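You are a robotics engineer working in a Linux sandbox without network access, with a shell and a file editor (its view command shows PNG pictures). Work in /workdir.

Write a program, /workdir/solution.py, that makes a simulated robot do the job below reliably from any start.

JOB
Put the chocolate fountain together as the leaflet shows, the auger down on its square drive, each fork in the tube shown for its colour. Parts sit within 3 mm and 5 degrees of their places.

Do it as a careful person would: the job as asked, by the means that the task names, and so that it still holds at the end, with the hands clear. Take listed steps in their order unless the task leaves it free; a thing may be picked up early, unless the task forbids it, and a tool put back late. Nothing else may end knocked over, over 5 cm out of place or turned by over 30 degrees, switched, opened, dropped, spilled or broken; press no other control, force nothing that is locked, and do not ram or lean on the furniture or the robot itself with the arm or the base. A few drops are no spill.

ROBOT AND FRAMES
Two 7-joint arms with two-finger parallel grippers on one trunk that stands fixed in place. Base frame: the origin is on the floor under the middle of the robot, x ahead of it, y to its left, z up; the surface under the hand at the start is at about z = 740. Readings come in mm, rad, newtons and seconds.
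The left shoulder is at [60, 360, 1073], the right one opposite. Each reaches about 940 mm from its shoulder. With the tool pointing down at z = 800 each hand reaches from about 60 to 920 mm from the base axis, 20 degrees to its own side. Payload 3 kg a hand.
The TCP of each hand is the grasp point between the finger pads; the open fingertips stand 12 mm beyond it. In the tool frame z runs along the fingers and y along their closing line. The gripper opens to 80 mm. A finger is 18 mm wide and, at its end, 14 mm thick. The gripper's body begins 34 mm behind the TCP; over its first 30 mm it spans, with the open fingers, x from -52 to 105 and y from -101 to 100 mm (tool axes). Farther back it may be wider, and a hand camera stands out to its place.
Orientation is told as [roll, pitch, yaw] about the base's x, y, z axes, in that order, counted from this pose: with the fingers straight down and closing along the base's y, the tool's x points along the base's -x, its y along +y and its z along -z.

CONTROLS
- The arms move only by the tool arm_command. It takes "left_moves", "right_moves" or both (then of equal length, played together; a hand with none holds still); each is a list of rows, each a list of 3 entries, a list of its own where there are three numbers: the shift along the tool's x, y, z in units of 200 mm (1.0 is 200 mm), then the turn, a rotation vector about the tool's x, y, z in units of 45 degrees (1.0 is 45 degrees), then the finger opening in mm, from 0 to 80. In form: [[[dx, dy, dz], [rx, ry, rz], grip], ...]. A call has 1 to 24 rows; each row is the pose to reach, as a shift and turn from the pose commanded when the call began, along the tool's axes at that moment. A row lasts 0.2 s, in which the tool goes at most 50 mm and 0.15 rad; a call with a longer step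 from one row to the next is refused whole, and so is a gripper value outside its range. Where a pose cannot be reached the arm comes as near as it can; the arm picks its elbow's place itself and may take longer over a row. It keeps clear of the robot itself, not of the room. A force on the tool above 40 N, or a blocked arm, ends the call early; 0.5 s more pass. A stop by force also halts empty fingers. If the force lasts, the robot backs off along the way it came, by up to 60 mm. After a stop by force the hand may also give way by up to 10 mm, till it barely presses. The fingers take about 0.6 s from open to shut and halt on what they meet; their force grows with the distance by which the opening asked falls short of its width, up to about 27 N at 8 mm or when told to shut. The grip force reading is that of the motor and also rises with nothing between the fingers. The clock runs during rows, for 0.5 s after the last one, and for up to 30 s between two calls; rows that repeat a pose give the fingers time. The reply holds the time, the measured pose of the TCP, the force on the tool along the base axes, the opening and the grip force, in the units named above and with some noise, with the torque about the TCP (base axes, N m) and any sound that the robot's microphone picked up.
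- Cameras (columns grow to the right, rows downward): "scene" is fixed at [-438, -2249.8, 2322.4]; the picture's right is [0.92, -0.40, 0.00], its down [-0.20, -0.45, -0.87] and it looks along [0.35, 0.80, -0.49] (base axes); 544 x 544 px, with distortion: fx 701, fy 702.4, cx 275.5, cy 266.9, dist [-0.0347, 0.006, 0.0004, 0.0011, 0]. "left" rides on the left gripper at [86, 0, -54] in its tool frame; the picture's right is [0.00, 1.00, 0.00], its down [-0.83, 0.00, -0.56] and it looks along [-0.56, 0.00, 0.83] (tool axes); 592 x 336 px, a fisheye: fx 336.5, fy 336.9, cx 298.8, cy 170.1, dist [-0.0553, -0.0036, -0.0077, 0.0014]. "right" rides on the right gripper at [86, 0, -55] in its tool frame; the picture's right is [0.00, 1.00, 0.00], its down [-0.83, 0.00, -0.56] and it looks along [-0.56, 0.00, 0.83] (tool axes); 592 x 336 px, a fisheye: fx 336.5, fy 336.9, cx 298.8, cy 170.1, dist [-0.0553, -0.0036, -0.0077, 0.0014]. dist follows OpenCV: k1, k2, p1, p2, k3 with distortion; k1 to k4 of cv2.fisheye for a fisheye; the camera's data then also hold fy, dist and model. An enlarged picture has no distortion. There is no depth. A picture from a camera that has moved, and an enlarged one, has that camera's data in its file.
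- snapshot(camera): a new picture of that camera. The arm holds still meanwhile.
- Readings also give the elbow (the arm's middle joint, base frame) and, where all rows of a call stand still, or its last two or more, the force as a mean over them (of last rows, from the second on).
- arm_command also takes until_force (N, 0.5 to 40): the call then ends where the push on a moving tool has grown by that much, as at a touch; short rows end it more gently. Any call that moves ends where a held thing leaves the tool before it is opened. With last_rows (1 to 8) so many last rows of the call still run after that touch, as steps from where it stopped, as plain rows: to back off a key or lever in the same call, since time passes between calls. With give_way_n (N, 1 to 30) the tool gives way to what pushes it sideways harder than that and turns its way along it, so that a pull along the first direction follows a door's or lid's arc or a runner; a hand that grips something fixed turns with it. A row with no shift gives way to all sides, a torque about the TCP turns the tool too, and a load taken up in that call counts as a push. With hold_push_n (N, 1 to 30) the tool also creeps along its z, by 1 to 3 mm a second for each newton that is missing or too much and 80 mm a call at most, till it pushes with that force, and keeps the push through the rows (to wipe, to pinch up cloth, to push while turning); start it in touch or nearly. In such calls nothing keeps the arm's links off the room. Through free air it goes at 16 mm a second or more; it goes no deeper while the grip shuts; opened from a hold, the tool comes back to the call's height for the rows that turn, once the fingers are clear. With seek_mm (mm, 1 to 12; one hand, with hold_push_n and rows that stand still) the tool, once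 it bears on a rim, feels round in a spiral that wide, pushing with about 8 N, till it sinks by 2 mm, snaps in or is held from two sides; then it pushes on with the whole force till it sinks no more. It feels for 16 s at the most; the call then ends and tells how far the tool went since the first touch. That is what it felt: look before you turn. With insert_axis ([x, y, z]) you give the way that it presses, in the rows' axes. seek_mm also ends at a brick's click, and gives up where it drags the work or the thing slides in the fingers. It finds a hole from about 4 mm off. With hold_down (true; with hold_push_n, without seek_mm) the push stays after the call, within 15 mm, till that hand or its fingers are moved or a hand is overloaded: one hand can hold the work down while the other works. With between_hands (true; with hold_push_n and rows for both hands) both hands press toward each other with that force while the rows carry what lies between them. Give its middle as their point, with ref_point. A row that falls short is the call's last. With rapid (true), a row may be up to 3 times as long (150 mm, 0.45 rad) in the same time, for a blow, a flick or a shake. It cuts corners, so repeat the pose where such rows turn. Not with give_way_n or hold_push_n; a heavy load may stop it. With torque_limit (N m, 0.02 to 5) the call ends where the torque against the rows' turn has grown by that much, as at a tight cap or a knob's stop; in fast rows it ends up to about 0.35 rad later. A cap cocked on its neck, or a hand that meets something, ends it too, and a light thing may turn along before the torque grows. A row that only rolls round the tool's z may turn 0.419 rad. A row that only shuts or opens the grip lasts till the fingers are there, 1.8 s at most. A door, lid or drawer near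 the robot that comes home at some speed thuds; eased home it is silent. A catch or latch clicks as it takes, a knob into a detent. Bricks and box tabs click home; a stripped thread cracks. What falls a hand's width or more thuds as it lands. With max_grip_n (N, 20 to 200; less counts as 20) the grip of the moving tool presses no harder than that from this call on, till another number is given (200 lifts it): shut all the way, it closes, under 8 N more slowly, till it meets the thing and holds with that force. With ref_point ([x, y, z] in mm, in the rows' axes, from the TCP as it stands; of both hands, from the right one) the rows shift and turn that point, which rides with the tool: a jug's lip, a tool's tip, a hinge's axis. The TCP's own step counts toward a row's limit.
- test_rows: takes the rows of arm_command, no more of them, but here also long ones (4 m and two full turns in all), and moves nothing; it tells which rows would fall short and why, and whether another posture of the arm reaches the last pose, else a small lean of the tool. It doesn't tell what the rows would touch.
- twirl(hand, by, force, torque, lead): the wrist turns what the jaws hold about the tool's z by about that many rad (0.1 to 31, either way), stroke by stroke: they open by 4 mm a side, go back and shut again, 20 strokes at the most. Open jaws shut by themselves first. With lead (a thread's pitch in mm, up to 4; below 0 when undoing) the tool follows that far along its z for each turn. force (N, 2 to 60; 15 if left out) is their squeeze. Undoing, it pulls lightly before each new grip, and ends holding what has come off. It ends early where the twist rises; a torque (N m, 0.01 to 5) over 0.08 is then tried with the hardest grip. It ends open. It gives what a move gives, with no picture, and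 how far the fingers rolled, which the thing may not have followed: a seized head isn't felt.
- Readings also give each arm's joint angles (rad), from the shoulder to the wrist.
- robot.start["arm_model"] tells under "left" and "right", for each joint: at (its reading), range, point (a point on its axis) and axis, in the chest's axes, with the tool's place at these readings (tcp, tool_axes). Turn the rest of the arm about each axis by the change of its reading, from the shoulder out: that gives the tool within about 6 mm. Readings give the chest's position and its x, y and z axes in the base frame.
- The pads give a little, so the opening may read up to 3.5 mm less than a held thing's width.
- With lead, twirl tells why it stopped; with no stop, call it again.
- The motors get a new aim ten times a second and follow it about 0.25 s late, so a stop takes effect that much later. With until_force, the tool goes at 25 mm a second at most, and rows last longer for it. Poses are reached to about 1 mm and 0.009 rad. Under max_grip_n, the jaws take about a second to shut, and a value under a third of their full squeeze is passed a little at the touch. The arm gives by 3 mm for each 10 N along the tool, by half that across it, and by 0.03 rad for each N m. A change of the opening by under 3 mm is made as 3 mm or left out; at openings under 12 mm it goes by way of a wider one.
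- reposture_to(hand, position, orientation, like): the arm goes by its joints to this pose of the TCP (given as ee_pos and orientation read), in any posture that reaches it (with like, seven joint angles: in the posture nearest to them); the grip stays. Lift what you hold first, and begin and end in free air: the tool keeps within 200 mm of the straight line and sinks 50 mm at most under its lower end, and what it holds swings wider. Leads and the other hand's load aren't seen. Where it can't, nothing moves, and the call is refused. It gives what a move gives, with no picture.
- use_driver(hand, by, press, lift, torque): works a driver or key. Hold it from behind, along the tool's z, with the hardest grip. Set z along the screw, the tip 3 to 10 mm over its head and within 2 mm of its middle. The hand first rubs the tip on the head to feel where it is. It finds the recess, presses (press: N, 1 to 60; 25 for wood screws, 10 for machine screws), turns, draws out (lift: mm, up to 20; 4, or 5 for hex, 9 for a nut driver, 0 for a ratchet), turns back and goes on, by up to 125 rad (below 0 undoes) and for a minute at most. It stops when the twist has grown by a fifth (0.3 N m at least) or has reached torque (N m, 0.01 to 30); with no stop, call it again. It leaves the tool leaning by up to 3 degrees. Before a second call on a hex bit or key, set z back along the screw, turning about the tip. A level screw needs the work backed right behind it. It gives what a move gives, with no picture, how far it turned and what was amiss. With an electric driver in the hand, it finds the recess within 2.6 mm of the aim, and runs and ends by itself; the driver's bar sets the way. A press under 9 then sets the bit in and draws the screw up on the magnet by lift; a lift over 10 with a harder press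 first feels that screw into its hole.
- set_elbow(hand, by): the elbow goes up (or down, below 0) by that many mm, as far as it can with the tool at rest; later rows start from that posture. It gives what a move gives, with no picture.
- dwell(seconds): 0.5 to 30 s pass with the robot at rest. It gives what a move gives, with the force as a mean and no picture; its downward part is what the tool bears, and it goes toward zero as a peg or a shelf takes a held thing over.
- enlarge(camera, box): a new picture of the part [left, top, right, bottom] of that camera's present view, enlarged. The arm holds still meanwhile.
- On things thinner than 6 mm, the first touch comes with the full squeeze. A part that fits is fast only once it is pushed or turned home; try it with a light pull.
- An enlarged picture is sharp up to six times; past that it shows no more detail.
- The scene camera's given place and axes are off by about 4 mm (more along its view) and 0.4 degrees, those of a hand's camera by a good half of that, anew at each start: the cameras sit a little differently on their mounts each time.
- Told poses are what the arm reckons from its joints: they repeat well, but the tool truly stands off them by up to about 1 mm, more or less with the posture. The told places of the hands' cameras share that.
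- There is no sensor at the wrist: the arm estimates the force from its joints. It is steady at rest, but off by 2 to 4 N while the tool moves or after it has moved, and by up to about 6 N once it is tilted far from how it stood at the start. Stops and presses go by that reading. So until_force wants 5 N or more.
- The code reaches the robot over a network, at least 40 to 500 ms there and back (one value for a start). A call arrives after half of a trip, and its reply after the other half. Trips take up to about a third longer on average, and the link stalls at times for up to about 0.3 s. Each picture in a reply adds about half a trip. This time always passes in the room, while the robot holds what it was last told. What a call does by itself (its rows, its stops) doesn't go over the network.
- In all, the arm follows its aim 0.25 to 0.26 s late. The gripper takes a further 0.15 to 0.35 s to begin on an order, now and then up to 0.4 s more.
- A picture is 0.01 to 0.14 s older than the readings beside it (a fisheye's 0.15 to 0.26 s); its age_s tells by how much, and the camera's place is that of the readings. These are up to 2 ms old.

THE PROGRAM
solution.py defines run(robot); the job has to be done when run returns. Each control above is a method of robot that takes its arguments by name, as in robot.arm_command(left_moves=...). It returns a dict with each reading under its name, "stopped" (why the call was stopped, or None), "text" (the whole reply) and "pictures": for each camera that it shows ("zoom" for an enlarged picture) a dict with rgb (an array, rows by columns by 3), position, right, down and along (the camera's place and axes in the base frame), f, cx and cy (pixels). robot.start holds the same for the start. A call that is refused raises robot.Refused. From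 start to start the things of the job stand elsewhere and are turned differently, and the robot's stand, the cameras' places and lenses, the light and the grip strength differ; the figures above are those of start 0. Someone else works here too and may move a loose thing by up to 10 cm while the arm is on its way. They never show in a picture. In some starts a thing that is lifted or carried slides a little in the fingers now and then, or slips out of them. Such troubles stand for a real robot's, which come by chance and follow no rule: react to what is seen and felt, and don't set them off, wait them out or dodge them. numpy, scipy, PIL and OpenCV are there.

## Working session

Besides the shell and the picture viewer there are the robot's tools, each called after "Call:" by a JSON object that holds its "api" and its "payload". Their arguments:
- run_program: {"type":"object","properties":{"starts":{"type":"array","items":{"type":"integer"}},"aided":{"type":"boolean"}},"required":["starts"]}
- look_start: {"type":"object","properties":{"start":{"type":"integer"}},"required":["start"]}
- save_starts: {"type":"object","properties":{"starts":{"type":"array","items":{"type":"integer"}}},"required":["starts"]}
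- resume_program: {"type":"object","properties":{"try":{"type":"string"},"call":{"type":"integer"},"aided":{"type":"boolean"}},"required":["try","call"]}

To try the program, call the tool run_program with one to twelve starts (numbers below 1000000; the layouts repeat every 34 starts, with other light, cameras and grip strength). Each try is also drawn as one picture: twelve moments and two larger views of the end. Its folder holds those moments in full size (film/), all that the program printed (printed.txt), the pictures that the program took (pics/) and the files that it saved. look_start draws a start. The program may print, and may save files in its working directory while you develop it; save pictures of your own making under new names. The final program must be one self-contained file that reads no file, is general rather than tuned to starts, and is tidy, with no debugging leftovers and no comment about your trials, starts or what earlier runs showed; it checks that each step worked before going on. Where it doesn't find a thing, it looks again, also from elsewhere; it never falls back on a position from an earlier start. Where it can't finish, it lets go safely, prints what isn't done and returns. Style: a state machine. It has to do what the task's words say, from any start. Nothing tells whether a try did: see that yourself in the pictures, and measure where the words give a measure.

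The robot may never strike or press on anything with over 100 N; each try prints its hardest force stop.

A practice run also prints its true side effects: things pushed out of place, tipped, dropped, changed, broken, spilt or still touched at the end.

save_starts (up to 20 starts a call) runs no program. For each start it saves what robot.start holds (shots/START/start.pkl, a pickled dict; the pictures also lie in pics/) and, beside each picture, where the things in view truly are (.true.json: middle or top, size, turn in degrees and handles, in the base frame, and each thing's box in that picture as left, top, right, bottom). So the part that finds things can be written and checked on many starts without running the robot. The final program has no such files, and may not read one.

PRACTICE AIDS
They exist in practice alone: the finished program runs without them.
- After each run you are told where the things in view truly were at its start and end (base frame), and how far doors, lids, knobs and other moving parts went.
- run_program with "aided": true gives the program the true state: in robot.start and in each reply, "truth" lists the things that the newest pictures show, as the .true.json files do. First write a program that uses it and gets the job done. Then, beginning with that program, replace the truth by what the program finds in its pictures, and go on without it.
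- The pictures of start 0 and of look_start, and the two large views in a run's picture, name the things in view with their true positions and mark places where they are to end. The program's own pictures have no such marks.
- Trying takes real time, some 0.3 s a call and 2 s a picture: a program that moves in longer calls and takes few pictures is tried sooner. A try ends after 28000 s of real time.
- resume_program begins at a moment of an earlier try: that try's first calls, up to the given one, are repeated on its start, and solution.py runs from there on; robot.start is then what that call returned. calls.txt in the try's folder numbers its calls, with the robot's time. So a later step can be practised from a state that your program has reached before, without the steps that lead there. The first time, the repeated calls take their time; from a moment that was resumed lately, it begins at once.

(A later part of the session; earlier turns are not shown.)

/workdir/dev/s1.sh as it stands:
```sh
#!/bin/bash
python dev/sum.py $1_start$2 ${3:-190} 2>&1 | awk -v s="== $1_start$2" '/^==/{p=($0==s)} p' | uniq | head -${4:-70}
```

Call:
{"api": "run_program", "payload": {"starts": [0,3,6,9,12,15,17,21,22,29,31,33], "aided": true}}

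```text
start 0: the program ran to its end; ended at 2024 s after 1205 calls; force stops 0; side effects: none; picture: runs/030_start0/film.png
truly, at the start (base frame, mm): fountain base middle [632.0, -37.0, 797.0], turned 172.0 degrees; fountain basin middle [543.0, 193.0, 760.0], turned -7.0 degrees; riser tube middle [874.0, -337.0, 774.0], turned 44.0 degrees; large tier middle [425.0, 450.0, 758.0], turned -69.0 degrees; riser tube middle [807.0, -140.0, 774.0], turned 0.0 degrees; medium tier middle [860.0, 437.0, 757.0], turned 52.0 degrees; riser tube middle [510.0, -300.0, 774.0], turned -83.0 degrees; small tier middle [793.0, 207.0, 756.0], turned -91.0 degrees; fountain crown middle [723.0, 114.0, 756.0], turned 174.0 degrees; auger middle [718.0, 300.0, 850.0], turned -118.0 degrees; dipping fork middle [667.0, -263.0, 760.0], turned -79.0 degrees; dipping fork middle [652.0, -192.0, 760.0], turned -79.0 degrees; dipping fork middle [674.0, -298.0, 760.0], turned -79.0 degrees; dipping fork middle [659.0, -228.0, 760.0], turned -79.0 degrees; fork rest middle [651.0, -248.0, 749.0], turned -79.0 degrees; door slab middle [581.0, -495.0, 774.0], turned -90.0 degrees
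truly, at the end (base frame, mm): fountain base middle [553.0, -38.0, 797.0], turned 174.0 degrees; fountain basin middle [586.0, -43.0, 845.0], turned -23.0 degrees; riser tube middle [586.0, -43.0, 987.0], turned -142.0 degrees; large tier middle [586.0, -43.0, 879.0], turned -116.0 degrees; medium tier middle [585.0, -43.0, 936.0], turned -107.0 degrees; small tier middle [586.0, -44.0, 993.0], turned -20.0 degrees; fountain crown middle [585.0, -43.0, 1025.0], turned 15.0 degrees; auger middle [585.0, -42.0, 941.0], turned 178.0 degrees; dipping fork middle [465.0, 29.0, 832.0], turned -97.0 degrees; dipping fork middle [462.0, -10.0, 832.0], turned -97.0 degrees; dipping fork middle [459.0, -48.0, 832.0], turned -97.0 degrees; dipping fork middle [453.0, -84.0, 832.0], turned -112.0 degrees; door slab middle [581.0, -495.0, 774.0], turned -90.0 degrees; side wall middle [623.0, -495.0, 776.0], turned -90.0 degrees
END progress 13 troubles {0: 2, 4: 1, 5: 1, 7: 1, 8: 1} calls 1205 cpu 221 t 2023.6

start 3: the program ran to its end; ended at 2299 s after 1060 calls; force stops 0; side effects: fountain auger is still touched; picture: runs/030_start3/film.png
truly, at the start (base frame, mm): fountain base middle [578.0, 13.0, 797.0], turned 112.0 degrees; fountain basin middle [583.0, 287.0, 760.0], turned -20.0 degrees; riser tube middle [812.0, -123.0, 774.0], turned -109.0 degrees; large tier middle [544.0, 511.0, 758.0], turned -15.0 degrees; riser tube middle [623.0, -378.0, 774.0], turned -32.0 degrees; medium tier middle [804.0, 421.0, 757.0], turned 169.0 degrees; riser tube middle [822.0, -331.0, 774.0], turned -78.0 degrees; small tier middle [771.0, 101.0, 756.0], turned -6.0 degrees; fountain crown middle [807.0, -43.0, 756.0], turned 82.0 degrees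; auger middle [771.0, 212.0, 850.0], turned -119.0 degrees; dipping fork middle [678.0, -240.0, 760.0], turned -95.0 degrees; dipping fork middle [683.0, -168.0, 760.0], turned -95.0 degrees; dipping fork middle [675.0, -276.0, 760.0], turned -95.0 degrees; dipping fork middle [681.0, -204.0, 760.0], turned -95.0 degrees; fork rest middle [667.0, -221.0, 749.0], turned -95.0 degrees; narrow pot middle [771.0, 212.0, 777.0], turned -119.0 degrees
truly, at the end (base frame, mm): fountain base middle [578.0, 13.0, 797.0], turned 112.0 degrees; fountain basin middle [589.0, -19.0, 845.0], turned -51.0 degrees; large tier middle [589.0, -19.0, 879.0], turned -134.0 degrees; medium tier middle [589.0, -19.0, 936.0], turned 125.0 degrees; riser tube middle [589.0, -18.0, 987.0], turned -50.0 degrees; small tier middle [589.0, -19.0, 993.0], turned 127.0 degrees; fountain crown middle [720.0, -122.0, 756.0], turned -143.0 degrees; auger middle [632.0, 182.0, 843.0], turned -121.0 degrees; dipping fork middle [678.0, -240.0, 760.0], turned -95.0 degrees; dipping fork middle [683.0, -168.0, 760.0], turned -95.0 degrees; dipping fork middle [675.0, -276.0, 760.0], turned -95.0 degrees; dipping fork middle [681.0, -204.0, 760.0], turned -95.0 degrees; narrow pot middle [766.0, 213.0, 777.0], turned -120.0 degrees; leaflet middle [976.0, 41.0, 873.0], turned -91.0 degrees; fork rest middle [667.0, -221.0, 749.0], turned -95.0 degrees; door slab middle [581.0, -495.0, 774.0], turned -90.0 degrees
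END progress 7 troubles {0: 1, 6: 3, 7: 3} calls 1060 cpu 652 t 2299.2

start 6: the program ran to its end; ended at 2028 s after 1137 calls; force stops 0; side effects: none; picture: runs/030_start6/film.png
truly, at the start (base frame, mm): fountain base middle [602.0, 16.0, 797.0], turned -16.0 degrees; fountain basin middle [653.0, 274.0, 760.0], turned -96.0 degrees; riser tube middle [508.0, -201.0, 774.0], turned 113.0 degrees; large tier middle [509.0, 482.0, 758.0], turned 69.0 degrees; riser tube middle [803.0, -105.0, 774.0], turned -3.0 degrees; medium tier middle [872.0, 508.0, 757.0], turned 122.0 degrees; riser tube middle [892.0, -216.0, 774.0], turned 133.0 degrees; small tier middle [819.0, 177.0, 756.0], turned -89.0 degrees; fountain crown middle [802.0, 26.0, 756.0], turned 170.0 degrees; auger middle [842.0, 337.0, 850.0], turned -99.0 degrees; dipping fork middle [665.0, -250.0, 760.0], turned -99.0 degrees; dipping fork middle [677.0, -179.0, 760.0], turned -99.0 degrees; dipping fork middle [660.0, -286.0, 760.0], turned -99.0 degrees; dipping fork middle [671.0, -214.0, 760.0], turned -99.0 degrees; fork rest middle [656.0, -230.0, 749.0], turned -99.0 degrees; narrow pot middle [842.0, 337.0, 777.0], turned -99.0 degrees
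truly, at the end (base frame, mm): fountain base middle [602.0, 16.0, 797.0], turned -16.0 degrees; fountain basin middle [570.0, 25.0, 845.0], turned -111.0 degrees; large tier middle [571.0, 25.0, 879.0], turned 16.0 degrees; medium tier middle [571.0, 25.0, 936.0], turned 25.0 degrees; riser tube middle [571.0, 25.0, 987.0], turned -18.0 degrees; small tier middle [571.0, 25.0, 993.0], turned 87.0 degrees; fountain crown middle [571.0, 25.0, 1025.0], turned 158.0 degrees; auger middle [570.0, 26.0, 941.0], turned -107.0 degrees; dipping fork middle [675.0, -64.0, 832.0], turned 104.0 degrees; dipping fork middle [686.0, -28.0, 832.0], turned 74.0 degrees; dipping fork middle [697.0, 9.0, 832.0], turned 74.0 degrees; dipping fork middle [707.0, 45.0, 832.0], turned 74.0 degrees; door slab middle [581.0, -495.0, 774.0], turned -90.0 degrees; side wall middle [623.0, -495.0, 776.0], turned -90.0 degrees
END progress 13 troubles {0: 1, 1: 1, 2: 1, 6: 1, 10: 1, 11: 1} calls 1137 cpu 198 t 2027.5

start 9: the program ran to its end; ended at 1828 s after 1122 calls; force stops 0; side effects: none; picture: runs/030_start9/film.png
truly, at the start (base frame, mm): fountain base middle [560.0, 104.0, 797.0], turned -161.0 degrees; fountain basin middle [577.0, 360.0, 760.0], turned -93.0 degrees; riser tube middle [850.0, -138.0, 774.0], turned -87.0 degrees; large tier middle [514.0, 566.0, 758.0], turned -23.0 degrees; riser tube middle [499.0, -251.0, 774.0], turned 77.0 degrees; medium tier middle [759.0, 576.0, 757.0], turned -11.0 degrees; riser tube middle [678.0, -246.0, 774.0], turned -82.0 degrees; small tier middle [766.0, 312.0, 756.0], turned -88.0 degrees; fountain crown middle [758.0, 166.0, 756.0], turned -36.0 degrees; auger middle [834.0, 401.0, 850.0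], turned -83.0 degrees; dipping fork middle [556.0, -123.0, 760.0], turned -78.0 degrees; dipping fork middle [540.0, -53.0, 760.0], turned -78.0 degrees; dipping fork middle [563.0, -158.0, 760.0], turned -78.0 degrees; dipping fork middle [548.0, -88.0, 760.0], turned -78.0 degrees; fork rest middle [540.0, -108.0, 749.0], turned -78.0 degrees
truly, at the end (base frame, mm): fountain base middle [495.0, 136.0, 797.0], turned -162.0 degrees; fountain basin middle [527.0, 145.0, 845.0], turned -134.0 degrees; riser tube middle [527.0, 144.0, 987.0], turned 84.0 degrees; large tier middle [528.0, 144.0, 879.0], turned -68.0 degrees; medium tier middle [528.0, 144.0, 936.0], turned -78.0 degrees; riser tube middle [527.0, 144.0, 932.0], turned 30.0 degrees; small tier middle [528.0, 144.0, 993.0], turned -155.0 degrees; fountain crown middle [638.0, -89.0, 765.0], turned -44.0 degrees; auger middle [527.0, 145.0, 941.0], turned 113.0 degrees; dipping fork middle [571.0, -123.0, 760.0], turned -88.0 degrees; dipping fork middle [540.0, -52.0, 760.0], turned -77.0 degrees; dipping fork middle [563.0, -158.0, 760.0], turned -78.0 degrees; dipping fork middle [544.0, -78.0, 760.0], turned -64.0 degrees; door slab middle [531.0, -395.0, 774.0], turned -90.0 degrees; side wall middle [573.0, -395.0, 776.0], turned -90.0 degrees; side wall middle [615.0, -395.0, 776.0], turned -90.0 degrees
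END progress 8 troubles {0: 2, 1: 1, 2: 1, 6: 1, 8: 8} calls 1122 cpu 268 t 1828.2

start 12: the program ran to its end; ended at 2366 s after 1067 calls; force stops 0; side effects: fountain fork red is still touched; picture: runs/030_start12/film.png
truly, at the start (base frame, mm): fountain base middle [549.0, 56.0, 797.0], turned -115.0 degrees; fountain basin middle [577.0, 311.0, 760.0], turned -93.0 degrees; riser tube middle [770.0, -59.0, 774.0], turned -25.0 degrees; large tier middle [472.0, 519.0, 758.0], turned -35.0 degrees; riser tube middle [840.0, -290.0, 774.0], turned -77.0 degrees; medium tier middle [785.0, 500.0, 757.0], turned -176.0 degrees; riser tube middle [655.0, -171.0, 774.0], turned -120.0 degrees; small tier middle [746.0, 167.0, 756.0], turned -115.0 degrees; fountain crown middle [764.0, -159.0, 756.0], turned 57.0 degrees; auger middle [801.0, 374.0, 850.0], turned -90.0 degrees; dipping fork middle [497.0, -195.0, 760.0], turned -83.0 degrees; dipping fork middle [488.0, -123.0, 760.0], turned -83.0 degrees; dipping fork middle [502.0, -230.0, 760.0], turned -83.0 degrees; dipping fork middle [493.0, -159.0, 760.0], turned -83.0 degrees; fork rest middle [483.0, -178.0, 749.0], turned -83.0 degrees; narrow pot middle [801.0, 374.0, 777.0], turned -90.0 degrees
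truly, at the end (base frame, mm): fountain base middle [549.0, 56.0, 797.0], turned -115.0 degrees; fountain basin middle [564.0, 85.0, 845.0], turned -115.0 degrees; large tier middle [564.0, 85.0, 879.0], turned -103.0 degrees; riser tube middle [563.0, 86.0, 987.0], turned -39.0 degrees; medium tier middle [564.0, 86.0, 936.0], turned 108.0 degrees; small tier middle [564.0, 86.0, 993.0], turned -137.0 degrees; fountain crown middle [563.0, 86.0, 1025.0], turned 87.0 degrees; auger middle [564.0, 86.0, 941.0], turned -122.0 degrees; dipping fork middle [460.0, -4.0, 918.0], turned -25.0 degrees; dipping fork middle [488.0, -123.0, 760.0], turned -83.0 degrees; dipping fork middle [528.0, -36.0, 832.0], turned -25.0 degrees; dipping fork middle [493.0, -159.0, 760.0], turned -83.0 degrees; fork rest middle [483.0, -178.0, 749.0], turned -83.0 degrees
END progress 10 troubles {2: 1, 7: 5} calls 1067 cpu 404 t 2366.3

start 15: the program ran to its end; ended at 2483 s after 1297 calls; force stops 0; side effects: fountain tube on the floor; picture: runs/030_start15/film.png
truly, at the start (base frame, mm): fountain base middle [552.0, 13.0, 797.0], turned -18.0 degrees; fountain basin middle [619.0, 254.0, 760.0], turned -94.0 degrees; riser tube middle [911.0, -271.0, 774.0], turned 157.0 degrees; large tier middle [585.0, 494.0, 758.0], turned 44.0 degrees; riser tube middle [618.0, -256.0, 774.0], turned -96.0 degrees; medium tier middle [924.0, 482.0, 757.0], turned -110.0 degrees; riser tube middle [855.0, -354.0, 774.0], turned -129.0 degrees; small tier middle [800.0, 158.0, 756.0], turned -88.0 degrees; fountain crown middle [784.0, -54.0, 756.0], turned -93.0 degrees; auger middle [815.0, 276.0, 850.0], turned -93.0 degrees; dipping fork middle [744.0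, -242.0, 760.0], turned -103.0 degrees; dipping fork middle [761.0, -172.0, 760.0], turned -103.0 degrees; dipping fork middle [736.0, -277.0, 760.0], turned -103.0 degrees; dipping fork middle [753.0, -207.0, 760.0], turned -103.0 degrees; fork rest middle [737.0, -222.0, 749.0], turned -103.0 degrees; side wall middle [623.0, -495.0, 776.0], turned -90.0 degrees
truly, at the end (base frame, mm): fountain base middle [552.0, 13.0, 797.0], turned -18.0 degrees; fountain basin middle [521.0, 24.0, 845.0], turned -124.0 degrees; large tier middle [520.0, 23.0, 879.0], turned -56.0 degrees; riser tube middle [520.0, 23.0, 876.0], turned -66.0 degrees; medium tier middle [924.0, 482.0, 757.0], turned -110.0 degrees; riser tube middle [855.0, -354.0, 774.0], turned -129.0 degrees; small tier middle [800.0, 158.0, 756.0], turned -88.0 degrees; fountain crown middle [784.0, -54.0, 756.0], turned -93.0 degrees; auger middle [815.0, 276.0, 850.0], turned -93.0 degrees; dipping fork middle [744.0, -242.0, 760.0], turned -103.0 degrees; dipping fork middle [761.0, -172.0, 760.0], turned -103.0 degrees; dipping fork middle [736.0, -277.0, 760.0], turned -103.0 degrees; dipping fork middle [753.0, -207.0, 760.0], turned -103.0 degrees; door slab middle [581.0, -495.0, 774.0], turned -90.0 degrees; side wall middle [623.0, -495.0, 776.0], turned -90.0 degrees
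END progress 3 troubles {3: 8} calls 1297 cpu 467 t 2482.8

start 17: the program ran to its end; ended at 1418 s after 756 calls; force stops 0; side effects: none; picture: runs/030_start17/film.png
truly, at the start (base frame, mm): fountain base middle [579.0, -17.0, 797.0], turned -21.0 degrees; fountain basin middle [558.0, 244.0, 760.0], turned -74.0 degrees; riser tube middle [822.0, -85.0, 774.0], turned 121.0 degrees; large tier middle [641.0, 468.0, 758.0], turned 24.0 degrees; riser tube middle [586.0, -179.0, 774.0], turned 90.0 degrees; medium tier middle [858.0, 410.0, 757.0], turned 87.0 degrees; riser tube middle [740.0, -357.0, 774.0], turned 33.0 degrees; small tier middle [794.0, 122.0, 756.0], turned 78.0 degrees; fountain crown middle [799.0, 16.0, 756.0], turned -100.0 degrees; auger middle [728.0, 302.0, 850.0], turned -78.0 degrees; dipping fork middle [707.0, -243.0, 760.0], turned -87.0 degrees; dipping fork middle [703.0, -171.0, 760.0], turned -87.0 degrees; dipping fork middle [709.0, -279.0, 760.0], turned -87.0 degrees; dipping fork middle [705.0, -207.0, 760.0], turned -87.0 degrees; fork rest middle [694.0, -226.0, 749.0], turned -87.0 degrees; narrow pot middle [728.0, 302.0, 777.0], turned -78.0 degrees
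truly, at the end (base frame, mm): fountain base middle [579.0, -17.0, 797.0], turned -21.0 degrees; fountain basin middle [508.0, 315.0, 760.0], turned -66.0 degrees; riser tube middle [822.0, -85.0, 774.0], turned 121.0 degrees; large tier middle [641.0, 468.0, 758.0], turned 24.0 degrees; riser tube middle [586.0, -179.0, 774.0], turned 90.0 degrees; medium tier middle [858.0, 410.0, 757.0], turned 87.0 degrees; riser tube middle [740.0, -357.0, 774.0], turned 33.0 degrees; small tier middle [794.0, 122.0, 756.0], turned 78.0 degrees; fountain crown middle [523.0, 278.0, 769.0], turned -71.0 degrees; auger middle [728.0, 302.0, 850.0], turned -78.0 degrees; dipping fork middle [707.0, -243.0, 760.0], turned -87.0 degrees; dipping fork middle [703.0, -171.0, 760.0], turned -87.0 degrees; dipping fork middle [709.0, -279.0, 760.0], turned -87.0 degrees; dipping fork middle [705.0, -207.0, 760.0], turned -87.0 degrees; door slab middle [581.0, -495.0, 774.0], turned -90.0 degrees; side wall middle [623.0, -495.0, 776.0], turned -90.0 degrees
END progress 0 troubles {0: 8} calls 756 cpu 285 t 1417.8

start 21: the program ran to its end; ended at 1434 s after 880 calls; force stops 0; side effects: none; picture: runs/030_start21/film.png
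truly, at the start (base frame, mm): fountain base middle [489.0, 32.0, 797.0], turned -162.0 degrees; fountain basin middle [588.0, 283.0, 760.0], turned -97.0 degrees; riser tube middle [883.0, -180.0, 774.0], turned 87.0 degrees; large tier middle [487.0, 513.0, 758.0], turned -159.0 degrees; riser tube middle [733.0, -208.0, 774.0], turned 155.0 degrees; medium tier middle [707.0, 466.0, 757.0], turned 78.0 degrees; riser tube middle [759.0, -44.0, 774.0], turned 93.0 degrees; small tier middle [761.0, 261.0, 756.0], turned -91.0 degrees; fountain crown middle [711.0, 76.0, 756.0], turned 30.0 degrees; auger middle [807.0, 348.0, 850.0], turned -85.0 degrees; dipping fork middle [607.0, -241.0, 760.0], turned -77.0 degrees; dipping fork middle [591.0, -171.0, 760.0], turned -77.0 degrees; dipping fork middle [615.0, -276.0, 760.0], turned -77.0 degrees; dipping fork middle [599.0, -206.0, 760.0], turned -77.0 degrees; fork rest middle [591.0, -226.0, 749.0], turned -77.0 degrees; door slab middle [531.0, -445.0, 774.0], turned -90.0 degrees
truly, at the end (base frame, mm): fountain base middle [489.0, 32.0, 797.0], turned -162.0 degrees; fountain basin middle [520.0, 41.0, 845.0], turned -127.0 degrees; riser tube middle [521.0, 40.0, 987.0], turned -114.0 degrees; large tier middle [520.0, 40.0, 879.0], turned 133.0 degrees; riser tube middle [520.0, 40.0, 931.0], turned 177.0 degrees; medium tier middle [520.0, 40.0, 936.0], turned 34.0 degrees; riser tube middle [520.0, 40.0, 876.0], turned 108.0 degrees; small tier middle [521.0, 40.0, 993.0], turned -159.0 degrees; fountain crown middle [521.0, 40.0, 1025.0], turned -52.0 degrees; auger middle [520.0, 41.0, 941.0], turned -160.0 degrees; dipping fork middle [384.0, 56.0, 832.0], turned -72.0 degrees; dipping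 fork middle [395.0, 21.0, 832.0], turned -72.0 degrees; dipping fork middle [407.0, -16.0, 832.0], turned -87.0 degrees; dipping fork middle [418.0, -52.0, 832.0], turned -72.0 degrees; door slab middle [531.0, -445.0, 774.0], turned -90.0 degrees; side wall middle [573.0, -445.0, 776.0], turned -90.0 degrees
END progress 13 troubles {0: 1, 5: 1} calls 880 cpu 118 t 1434.0

start 22: the program ran to its end; ended at 1979 s after 1231 calls; force stops 0; side effects: none; picture: runs/030_start22/film.png
truly, at the start (base frame, mm): fountain base middle [502.0, 44.0, 797.0], turned -169.0 degrees; fountain basin middle [529.0, 324.0, 760.0], turned -106.0 degrees; riser tube middle [864.0, -177.0, 774.0], turned -96.0 degrees; large tier middle [609.0, 545.0, 758.0], turned -114.0 degrees; riser tube middle [724.0, 121.0, 774.0], turned 133.0 degrees; medium tier middle [879.0, 473.0, 757.0], turned 81.0 degrees; riser tube middle [459.0, -188.0, 774.0], turned -6.0 degrees; small tier middle [718.0, 221.0, 756.0], turned -110.0 degrees; fountain crown middle [737.0, -12.0, 756.0], turned -74.0 degrees; auger middle [720.0, 332.0, 850.0], turned -71.0 degrees; dipping fork middle [656.0, -222.0, 760.0], turned -57.0 degrees; dipping fork middle [617.0, -162.0, 760.0], turned -57.0 degrees; dipping fork middle [676.0, -252.0, 760.0], turned -57.0 degrees; dipping fork middle [636.0, -192.0, 760.0], turned -57.0 degrees; narrow pot middle [720.0, 332.0, 777.0], turned -71.0 degrees; fork rest middle [636.0, -214.0, 749.0], turned -57.0 degrees
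truly, at the end (base frame, mm): fountain base middle [502.0, 44.0, 797.0], turned -169.0 degrees; fountain basin middle [534.0, 49.0, 845.0], turned -128.0 degrees; riser tube middle [534.0, 48.0, 987.0], turned -89.0 degrees; large tier middle [533.0, 48.0, 879.0], turned 158.0 degrees; medium tier middle [534.0, 48.0, 936.0], turned 8.0 degrees; riser tube middle [534.0, 48.0, 931.0], turned 15.0 degrees; small tier middle [534.0, 48.0, 993.0], turned 24.0 degrees; fountain crown middle [534.0, 48.0, 1025.0], turned -168.0 degrees; auger middle [534.0, 50.0, 941.0], turned -81.0 degrees; dipping fork middle [399.0, 81.0, 832.0], turned -86.0 degrees; dipping fork middle [407.0, 43.0, 832.0], turned -79.0 degrees; dipping fork middle [414.0, 7.0, 832.0], turned -79.0 degrees; dipping fork middle [421.0, -31.0, 832.0], turned -79.0 degrees; door slab middle [531.0, -445.0, 774.0], turned -90.0 degrees; side wall middle [573.0, -445.0, 776.0], turned -90.0 degrees; side wall middle [615.0, -445.0, 776.0], turned -90.0 degrees
END progress 13 troubles {2: 1, 4: 1, 6: 1, 7: 1, 8: 2} calls 1231 cpu 240 t 1979.2

start 29: the program ran to its end; ended at 1824 s after 840 calls; force stops 0; side effects: none; picture: runs/030_start29/film.png
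truly, at the start (base frame, mm): fountain base middle [525.0, 25.0, 797.0], turned 5.0 degrees; fountain basin middle [558.0, 270.0, 760.0], turned 9.0 degrees; riser tube middle [874.0, -229.0, 774.0], turned -159.0 degrees; large tier middle [507.0, 479.0, 758.0], turned 84.0 degrees; riser tube middle [727.0, -355.0, 774.0], turned 158.0 degrees; medium tier middle [800.0, 428.0, 757.0], turned 176.0 degrees; riser tube middle [383.0, -141.0, 774.0], turned 135.0 degrees; small tier middle [746.0, 169.0, 756.0], turned -23.0 degrees; fountain crown middle [749.0, -5.0, 756.0], turned 39.0 degrees; auger middle [727.0, 293.0, 850.0], turned -125.0 degrees; dipping fork middle [642.0, -232.0, 760.0], turned -85.0 degrees; dipping fork middle [636.0, -161.0, 760.0], turned -85.0 degrees; dipping fork middle [645.0, -268.0, 760.0], turned -85.0 degrees; dipping fork middle [639.0, -196.0, 760.0], turned -85.0 degrees; fork rest middle [629.0, -215.0, 749.0], turned -85.0 degrees; narrow pot middle [727.0, 293.0, 777.0], turned -125.0 degrees
truly, at the end (base frame, mm): fountain base middle [525.0, 25.0, 797.0], turned 5.0 degrees; fountain basin middle [493.0, 23.0, 845.0], turned -22.0 degrees; riser tube middle [493.0, 23.0, 987.0], turned -128.0 degrees; large tier middle [493.0, 24.0, 879.0], turned 37.0 degrees; riser tube middle [493.0, 23.0, 932.0], turned -157.0 degrees; medium tier middle [493.0, 23.0, 936.0], turned 94.0 degrees; small tier middle [492.0, 23.0, 993.0], turned -31.0 degrees; fountain crown middle [749.0, -5.0, 756.0], turned 39.0 degrees; auger middle [501.0, 160.0, 757.0], turned -52.0 degrees; dipping fork middle [642.0, -232.0, 760.0], turned -85.0 degrees; dipping fork middle [636.0, -161.0, 760.0], turned -85.0 degrees; dipping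 fork middle [645.0, -268.0, 760.0], turned -85.0 degrees; dipping fork middle [639.0, -196.0, 760.0], turned -85.0 degrees; door slab middle [531.0, -495.0, 774.0], turned -90.0 degrees; side wall middle [573.0, -495.0, 776.0], turned -90.0 degrees; side wall middle [615.0, -495.0, 776.0], turned -90.0 degrees
END progress 7 troubles {2: 1, 4: 1, 5: 1, 7: 8} calls 840 cpu 406 t 1824.2

start 31: the program ran to its end; ended at 2245 s after 1365 calls; force stops 1, the hardest at 40 N; side effects: none; picture: runs/030_start31/film.png
truly, at the start (base frame, mm): fountain base middle [630.0, -34.0, 797.0], turned 1.0 degrees; fountain basin middle [561.0, 219.0, 760.0], turned -31.0 degrees; riser tube middle [808.0, 13.0, 774.0], turned 37.0 degrees; large tier middle [551.0, 472.0, 758.0], turned 85.0 degrees; riser tube middle [819.0, -80.0, 774.0], turned 136.0 degrees; medium tier middle [874.0, 421.0, 757.0], turned 162.0 degrees; riser tube middle [727.0, -374.0, 774.0], turned -108.0 degrees; small tier middle [794.0, 167.0, 756.0], turned -99.0 degrees; fountain crown middle [875.0, -239.0, 756.0], turned -67.0 degrees; auger middle [800.0, 287.0, 850.0], turned -104.0 degrees; dipping fork middle [699.0, -272.0, 760.0], turned -91.0 degrees; dipping fork middle [701.0, -200.0, 760.0], turned -91.0 degrees; dipping fork middle [698.0, -308.0, 760.0], turned -91.0 degrees; dipping fork middle [700.0, -236.0, 760.0], turned -91.0 degrees; fork rest middle [688.0, -254.0, 749.0], turned -91.0 degrees; narrow pot middle [800.0, 287.0, 777.0], turned -104.0 degrees
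truly, at the end (base frame, mm): fountain base middle [630.0, -34.0, 797.0], turned 1.0 degrees; fountain basin middle [597.0, -33.0, 845.0], turned -53.0 degrees; large tier middle [597.0, -33.0, 879.0], turned -45.0 degrees; medium tier middle [596.0, -33.0, 936.0], turned 69.0 degrees; riser tube middle [597.0, -33.0, 987.0], turned 13.0 degrees; small tier middle [596.0, -32.0, 993.0], turned -108.0 degrees; fountain crown middle [597.0, -33.0, 1025.0], turned 143.0 degrees; auger middle [597.0, -33.0, 941.0], turned -174.0 degrees; dipping fork middle [724.0, -87.0, 832.0], turned 91.0 degrees; dipping fork middle [723.0, -51.0, 832.0], turned 0.0 degrees; dipping fork middle [723.0, -12.0, 832.0], turned 90.0 degrees; dipping fork middle [722.0, 25.0, 832.0], turned 91.0 degrees; door slab middle [581.0, -495.0, 774.0], turned -90.0 degrees; side wall middle [623.0, -495.0, 776.0], turned -90.0 degrees
END progress 13 troubles {2: 2, 4: 1, 6: 1, 9: 2, 10: 2} calls 1365 cpu 217 t 2245.3

start 33: the program ran to its end; ended at 1509 s after 786 calls; force stops 0; side effects: none; picture: runs/030_start33/film.png
truly, at the start (base frame, mm): fountain base middle [510.0, 52.0, 797.0], turned 46.0 degrees; fountain basin middle [589.0, 314.0, 760.0], turned -96.0 degrees; riser tube middle [754.0, -73.0, 774.0], turned 170.0 degrees; large tier middle [536.0, 520.0, 758.0], turned -113.0 degrees; riser tube middle [879.0, -175.0, 774.0], turned 146.0 degrees; medium tier middle [854.0, 522.0, 757.0], turned -34.0 degrees; riser tube middle [777.0, -227.0, 774.0], turned -67.0 degrees; small tier middle [723.0, 143.0, 756.0], turned -89.0 degrees; fountain crown middle [726.0, 29.0, 756.0], turned -111.0 degrees; auger middle [753.0, 338.0, 850.0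], turned -123.0 degrees; dipping fork middle [588.0, -229.0, 760.0], turned -108.0 degrees; dipping fork middle [611.0, -160.0, 760.0], turned -108.0 degrees; dipping fork middle [577.0, -263.0, 760.0], turned -108.0 degrees; dipping fork middle [600.0, -195.0, 760.0], turned -108.0 degrees; fork rest middle [583.0, -208.0, 749.0], turned -108.0 degrees; narrow pot middle [753.0, 338.0, 777.0], turned -123.0 degrees
truly, at the end (base frame, mm): fountain base middle [510.0, 52.0, 797.0], turned 46.0 degrees; fountain basin middle [487.0, 29.0, 845.0], turned -125.0 degrees; riser tube middle [487.0, 29.0, 876.0], turned -168.0 degrees; large tier middle [487.0, 28.0, 879.0], turned 164.0 degrees; riser tube middle [879.0, -175.0, 774.0], turned 146.0 degrees; medium tier middle [381.0, 197.0, 757.0], turned -82.0 degrees; riser tube middle [487.0, 29.0, 932.0], turned -31.0 degrees; small tier middle [723.0, 143.0, 756.0], turned -89.0 degrees; fountain crown middle [726.0, 29.0, 756.0], turned -111.0 degrees; auger middle [753.0, 338.0, 850.0], turned -123.0 degrees; dipping fork middle [588.0, -229.0, 760.0], turned -108.0 degrees; dipping fork middle [611.0, -160.0, 760.0], turned -108.0 degrees; dipping fork middle [577.0, -263.0, 760.0], turned -108.0 degrees; dipping fork middle [600.0, -195.0, 760.0], turned -108.0 degrees; door slab middle [531.0, -445.0, 774.0], turned -90.0 degrees; side wall middle [573.0, -445.0, 776.0], turned -90.0 degrees
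END progress 4 troubles {4: 8} calls 786 cpu 184 t 1508.7
```

```bash
cd /workdir/; cat dev/sum.py | head -30; for s in 3 9; do dev/s1.sh 030 $s 200 75; done
```

```text
import sys,glob,re
# prints only the noteworthy lines of the logs of a run
for d in sorted(glob.glob(f'/workdir/runs/{sys.argv[1]}*'),key=lambda d:int(d.split('start')[-1])):
    print('==',d.split('/')[-1]); last=None; shown=None; nd=0
    for l in open(d+'/log.txt'):
        l=l.rstrip(); show=False
        if l.startswith('['):
            if ' take ' in l: last=l
            show=' aside ' in l or 'give_up' in l or 'finish' in l; nd=0; state=l.split()[2]
            if show: shown=last
        elif 'fit#' in l:
            sc=float(re.search(r' (-?[01]\.\d\d) d',l).group(1)); m=re.search(r'ERR\[(.*?)\]',l); e=max(abs(float(x)) for x in m.group(1).split()) if m else 0
            d_=max(abs(float(x)) for x in re.search(r' d\[(.*?)\]',l).group(1).split())
            show=(sc<0.44 or e>3 or (d_>4 and state in('seat','plant','check_seated','put_aside','hand_over')) or d_>12) and state!='calibrate'
            l=l+' '+state
        elif 'locate#' in l or 'EMUL' in l: show=True
        elif 'leads' in l or 'SOUND' in l or 'has slipped' in l: show=False
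        elif 'down#' in l: nd+=1; show=nd>1 or abs(float(l.split()[2]))>2.5
        elif 'go#' in l: show=float(l.split('off')[1].split()[0])>5 or abs(float(l.split('swivel')[1].split()[0]))>50
        else: show=not l.startswith(('forks,','   mounts','    (array'))
        if show:
            if last is not shown: print(re.sub(r' +',' ',last)[:130]); shown=last
            print(re.sub(r'(?<=\S) +',' ',l)[:int(sys.argv[2]) if len(sys.argv)>2 else 150])
== 030_start3
[85 t138] take aside crown right 19 pick[807.5 -42.5 773.1 142.5 17. ] drop[ 400. -470. 773.1 -15. 17. ]
   EMULATED SLIP crown [ 751.2 -102.6 874.2] tilt 0
    locate#144 crown lead[ 719. -113. 756.5] -> 0.59 [ 719.3 -122.1 755.9] tilt 178 ERR[-0.7 -0.1 -0.1] tilt180 cpu 5
[389 t641] take seat small tier left 19 pick[770. 100. 774. -37.5 0. ] drop[ 589.2 -18.7 1010. -37.5 0. ]
   EMULATED SLIP small tier [ 590.2 -18.8 1075.8] tilt 0
    locate#438 small tier lead[589.9 -18.6 992.5] -> 0.20 [592.1 -17.9 995.7] tilt 9 ERR[-259.9 -260.9 239.7] tilt180 cpu 5
    locate#454 small tier lead[869.3 245.5 767.7] -> 0.67 [853. 243.3 756.7] tilt 180 ERR[1. 0.3 0.7] tilt180 cpu 5
[473 t787] take seat small tier left -20 pick[ 853. 243.3 754.2 -164.1 9.9] drop[ 589.9 -18.6 1010. 30. 0. ]
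take: the fingers have not caught the small tier
    locate#529 small tier lead[869.6 245. 767.7] -> 0.67 [853. 243.1 756.6] tilt 180 ERR[0. 0.1 0.6] tilt180 cpu 5
[548 t933] take seat small tier left -26 pick[853. 243.1 754.1 -1.7 -7.9] drop[ 589.2 -18.7 1010. 30. 0. ]
take: the fingers have not caught the small tier
    locate#599 small tier lead[869.7 244.2 767.7] -> 0.68 [853.4 242. 756.7] tilt 180 ERR[ 0.4 -0. 0.7] tilt180 cpu 5
[699 t1222] take seat auger left 19 pick[771.5 211. 950.4 -15. -20. ] drop[ 589.1 -18.7 1041.4 -37.5 -20. ]
   fit#703 auger 0.37 d[15.7 3. -0.9] up[5.5 0.6] 2nd 0.37 ERR[-1.8 0.3 -0.9] tilt7 dyaw-52.7 take
   EMULATED SLIP auger [ 616.9 112.8 1086.2] tilt 0
    locate#747 auger lead[651.8 151.8 754. ] -> 0.11 [642.7 168.7 844.1] tilt 167 ERR[13.7 -8.3 1.1] tilt0 cpu 23
    locate#763 auger lead[554. 69. 754.] -> 0.12 [550.9 62.2 758. ] tilt 86 ERR[ -78.1 -114.8 -85. ] tilt0 cpu 24
    locate#776 auger lead[676.4 40. 754. ] -> 0.11 [680.1 44.2 751.4] tilt 91 ERR[ 51.1 -132.8 -91.6] tilt0 cpu 24
    locate#789 auger lead[617.1 113. 754. ] -> 0.10 [620.4 115.6 751.6] tilt 90 ERR[ -8.6 -61.4 -91.4] tilt0 cpu 25
    locate#813 auger lead[907.5 188.3 754. ] -> 0.09 [903.5 188.3 751.6] tilt 91 ERR[274.5 11.3 -91.4] tilt0 cpu 26
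    locate#837 auger lead[737.2 233.1 754. ] -> 0.29 [757.3 240.2 848.3] tilt 9 ERR[128.3 63.2 5.3] tilt0 cpu 27
    locate#853 auger lead[654.7 -18.4 860. ] -> 0.12 [654.4 37.9 755.5] tilt 90 ERR[ 25.4 -139.1 -87.5] tilt0 cpu 32
    locate#867 auger lead[557.2 37.9 860. ] -> 0.05 [ 551.6 -57.1 1017.3] tilt 69 ERR[ -77.4 -234.1 174.3] tilt0 cpu 29
    locate#880 auger lead[557.2 -74.7 860. ] -> 0.04 [ 587.2 -56.2 1040.6] tilt 118 ERR[ -41.8 -233.2 197.6] tilt0 cpu 30
search: the auger is not in sight
    locate#918 auger lead[667.3 136.5 754. ] -> 0.07 [670.1 138.1 754.4] tilt 88 ERR[ 41.1 -38.9 -88.6] tilt0 cpu 30
    locate#933 auger lead[554.1 70.3 754. ] -> 0.12 [565.5 4. 962.6] tilt 82 ERR[ -63.5 -173. 119.6] tilt0 cpu 29
    locate#952 auger lead[907.8 189.1 754. ] -> 0.07 [906.7 186.3 753.7] tilt 91 ERR[277.7 9.3 -89.3] tilt0 cpu 29
    locate#964 auger lead[617.1 113. 754. ] -> 0.10 [621.2 111.2 752. ] tilt 92 ERR[ -7.8 -65.8 -91. ] tilt0 cpu 31
    locate#983 auger lead[489.9 73.7 754. ] -> 0.12 [662.9 4.3 873.2] tilt 106 ERR[ 33.9 -172.7 30.2] tilt0 cpu 28
    locate#997 auger lead[654.7 -18.4 860. ] -> 0.20 [477.3 79.5 843.8] tilt 57 ERR[-151.7 -97.5 0.8] tilt0 cpu 29
    locate#1010 auger lead[557.2 37.9 860. ] -> 0.09 [ 574.6 -18.1 1058.7] tilt 67 ERR[ -54.4 -195.1 215.7] tilt0 cpu 30
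    locate#1021 auger lead[557.2 -74.7 860. ] -> 0.05 [ 575.6 -10.1 1066.3] tilt 61 ERR[ -53.4 -187.1 223.3] tilt0 cpu 21
search: the auger is not in sight
Traceback (most recent call last):
  File "solution.py", line 2189, in run
    _D.job=Job(_Proxy(robot)); _D.job.MOST_TROUBLES=globals().get('_MOST',Job.MOST_TROUBLES); _D.job.run()
                                                                                              ~~~~~~~~~~^^
  File "solution.py", line 1700, in run
    state = state()
  File "solution.py", line 2167, in g
    try: return f(self)
                ~^^^^^^
  File "solution.py", line 2047, in search
    self.travel(hand, pose, 80)
    ~~~~~~~~~~~^^^^^^^^^^^^^^^^
  File "solution.py", line 1972, in travel
    self.reach(hand, goal, opening)
    ~~~~~~~~~~^^^^^^^^^^^^^^^^^^^^^
  File "solution.py", line 1996, in reach
    self.tend_elbow(hand)
    ~~~~~~~~~~~~~~~^^^^^^
  File "solution.py", line 2002, in tend_elbow
    self.rig.raise_elbow(hand)
    ~~~~~~~~~~~~~~~~~~~~^^^^^^
  File "solution.py", line 1492, in raise_elbow
    self._note(self.robot.reposture_to(hand=hand, position=self.reply[hand + "_ee_pos"],
               ~~~~~~~~~~~~~~~~~~~~~~~^^^^^^^^^^^^^^^^^^^^^^^^^^^^^^^^^^^^^^^^^^^^^^^^^^
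  File "solution.py", line 2111, in g
    if _time.time()-_D.w0>globals().get('_WALL',3000) or _D.calls>2500: raise KeyError('dev limit')
                                                                        ^^^^^^^^^^^^^^^^^^^^^^^^^^^
KeyError: 'dev limit'
== 030_start9
[86 t132] take aside crown left 25 pick[759.5 164.5 771. -22.5 0. ] drop[380. -90. 771. -52.5 0. ]
   EMULATED SLIP crown [ 559.2 -177.9 824.6] tilt 0
    locate#147 crown lead[846.5 28. 756.5] -> 0.58 [854.7 -46.3 762.9] tilt 80 ERR[216.7 42.7 -2.1] tilt79 cpu 7
[175 t297] take seat basin left 23 pick[578. 358. 770. 0. 0.] drop[527. 143.5 855. -22.5 0. ]
   STOP 189 stopped in row 4 (left hand): the held thing left the tool; the commanded pose is now the measured one [[560.6, 283.4, 908.6]]
    locate#220 basin lead[570.5 335.5 755. ] -> 0.58 [571.1 329.5 755.5] tilt 0 ERR[ 0.1 -0.5 -4.5] tilt0 cpu 6
[264 t445] take seat riser left 24 pick[ 497. -252.5 799. -52.5 0. ] drop[527.2 144.4 900. -22.5 0. ]
   EMULATED SLIP riser [ 506.3 -143.8 877.3] tilt 0
    locate#311 riser lead[ 498.5 -236. 774.5] -> 0.73 [ 498.9 -234.5 775. ] tilt 0 ERR[-1.1 -0.5 1. ] tilt0 cpu 4
[357 t593] take seat large tier left 22 pick[513.5 565. 777. 37.5 0. ] drop[527.2 144.4 898. -22.5 0. ]
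   EMULATED SLIP large tier [517.9 425.3 913.4] tilt 1
    locate#409 large tier lead[513.5 500.5 758. ] -> 0.66 [513.3 500.7 758.1] tilt 0 ERR[ 0.3 -1.3 0.1] tilt0 cpu 5
[580 t933] take seat small tier left 22 pick[765.5 310. 774. 7.5 0. ] drop[ 527.2 144.3 1010. -22.5 0. ]
   EMULATED SLIP small tier [ 617. 206.3 1075.4] tilt 0
    locate#634 small tier lead[774.5 331. 756.5] -> 0.71 [775.1 331.7 756.8] tilt 0 ERR[ 0.1 -0.3 0.8] tilt0 cpu 6
[677 t1084] take seat auger left 10 pick[833. 401.5 950.7 30. -48. ] drop[ 527.3 144.3 1041.7 -97.5 -48. ]
   fit#690 pot 0.00 d[0. 0. 0.] up[0. 0.] ERR[-1. 0.5 0.5] tilt0 take
   down#712 high 12.8 foot-off [ 0.4 -0.2] yaw -98 F[3.5, 0.5, 2.0]
choose: there is no way to take the crown
    locate#765 crown lead[846.5 28. 756.5] -> 0.56 [855. -46.5 762.6] tilt 80 ERR[217. 42.5 -2.4] tilt79 cpu 6
choose: there is no way to take the crown
    locate#821 crown lead[846.5 28. 756.5] -> 0.58 [854.6 -46.2 763.1] tilt 80 ERR[216.6 42.8 -1.9] tilt79 cpu 6
choose: there is no way to take the crown
    locate#879 crown lead[846.5 28. 756.5] -> 0.58 [854.1 -46.5 763.1] tilt 80 ERR[216.1 42.5 -1.9] tilt79 cpu 6
choose: there is no way to take the crown
    locate#935 crown lead[846.5 28. 756.5] -> 0.58 [855.3 -46.8 762.3] tilt 80 ERR[217.3 42.2 -2.7] tilt79 cpu 6
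choose: there is no way to take the crown
    locate#991 crown lead[846.5 28. 756.5] -> 0.58 [853.5 -46.4 763.6] tilt 80 ERR[215.5 42.6 -1.4] tilt79 cpu 7
choose: there is no way to take the crown
    locate#1046 crown lead[846.5 28. 756.5] -> 0.57 [854.3 -46.6 763. ] tilt 81 ERR[216.3 42.4 -2. ] tilt79 cpu 7
choose: there is no way to take the crown
    locate#1102 crown lead[846.5 28. 756.5] -> 0.58 [854.9 -46.3 763. ] tilt 80 ERR[216.9 42.7 -2. ] tilt79 cpu 8
choose: there is no way to take the crown
[1116 t1809] give_up
not done: crown, red fork, yellow fork, green fork, blue fork
```

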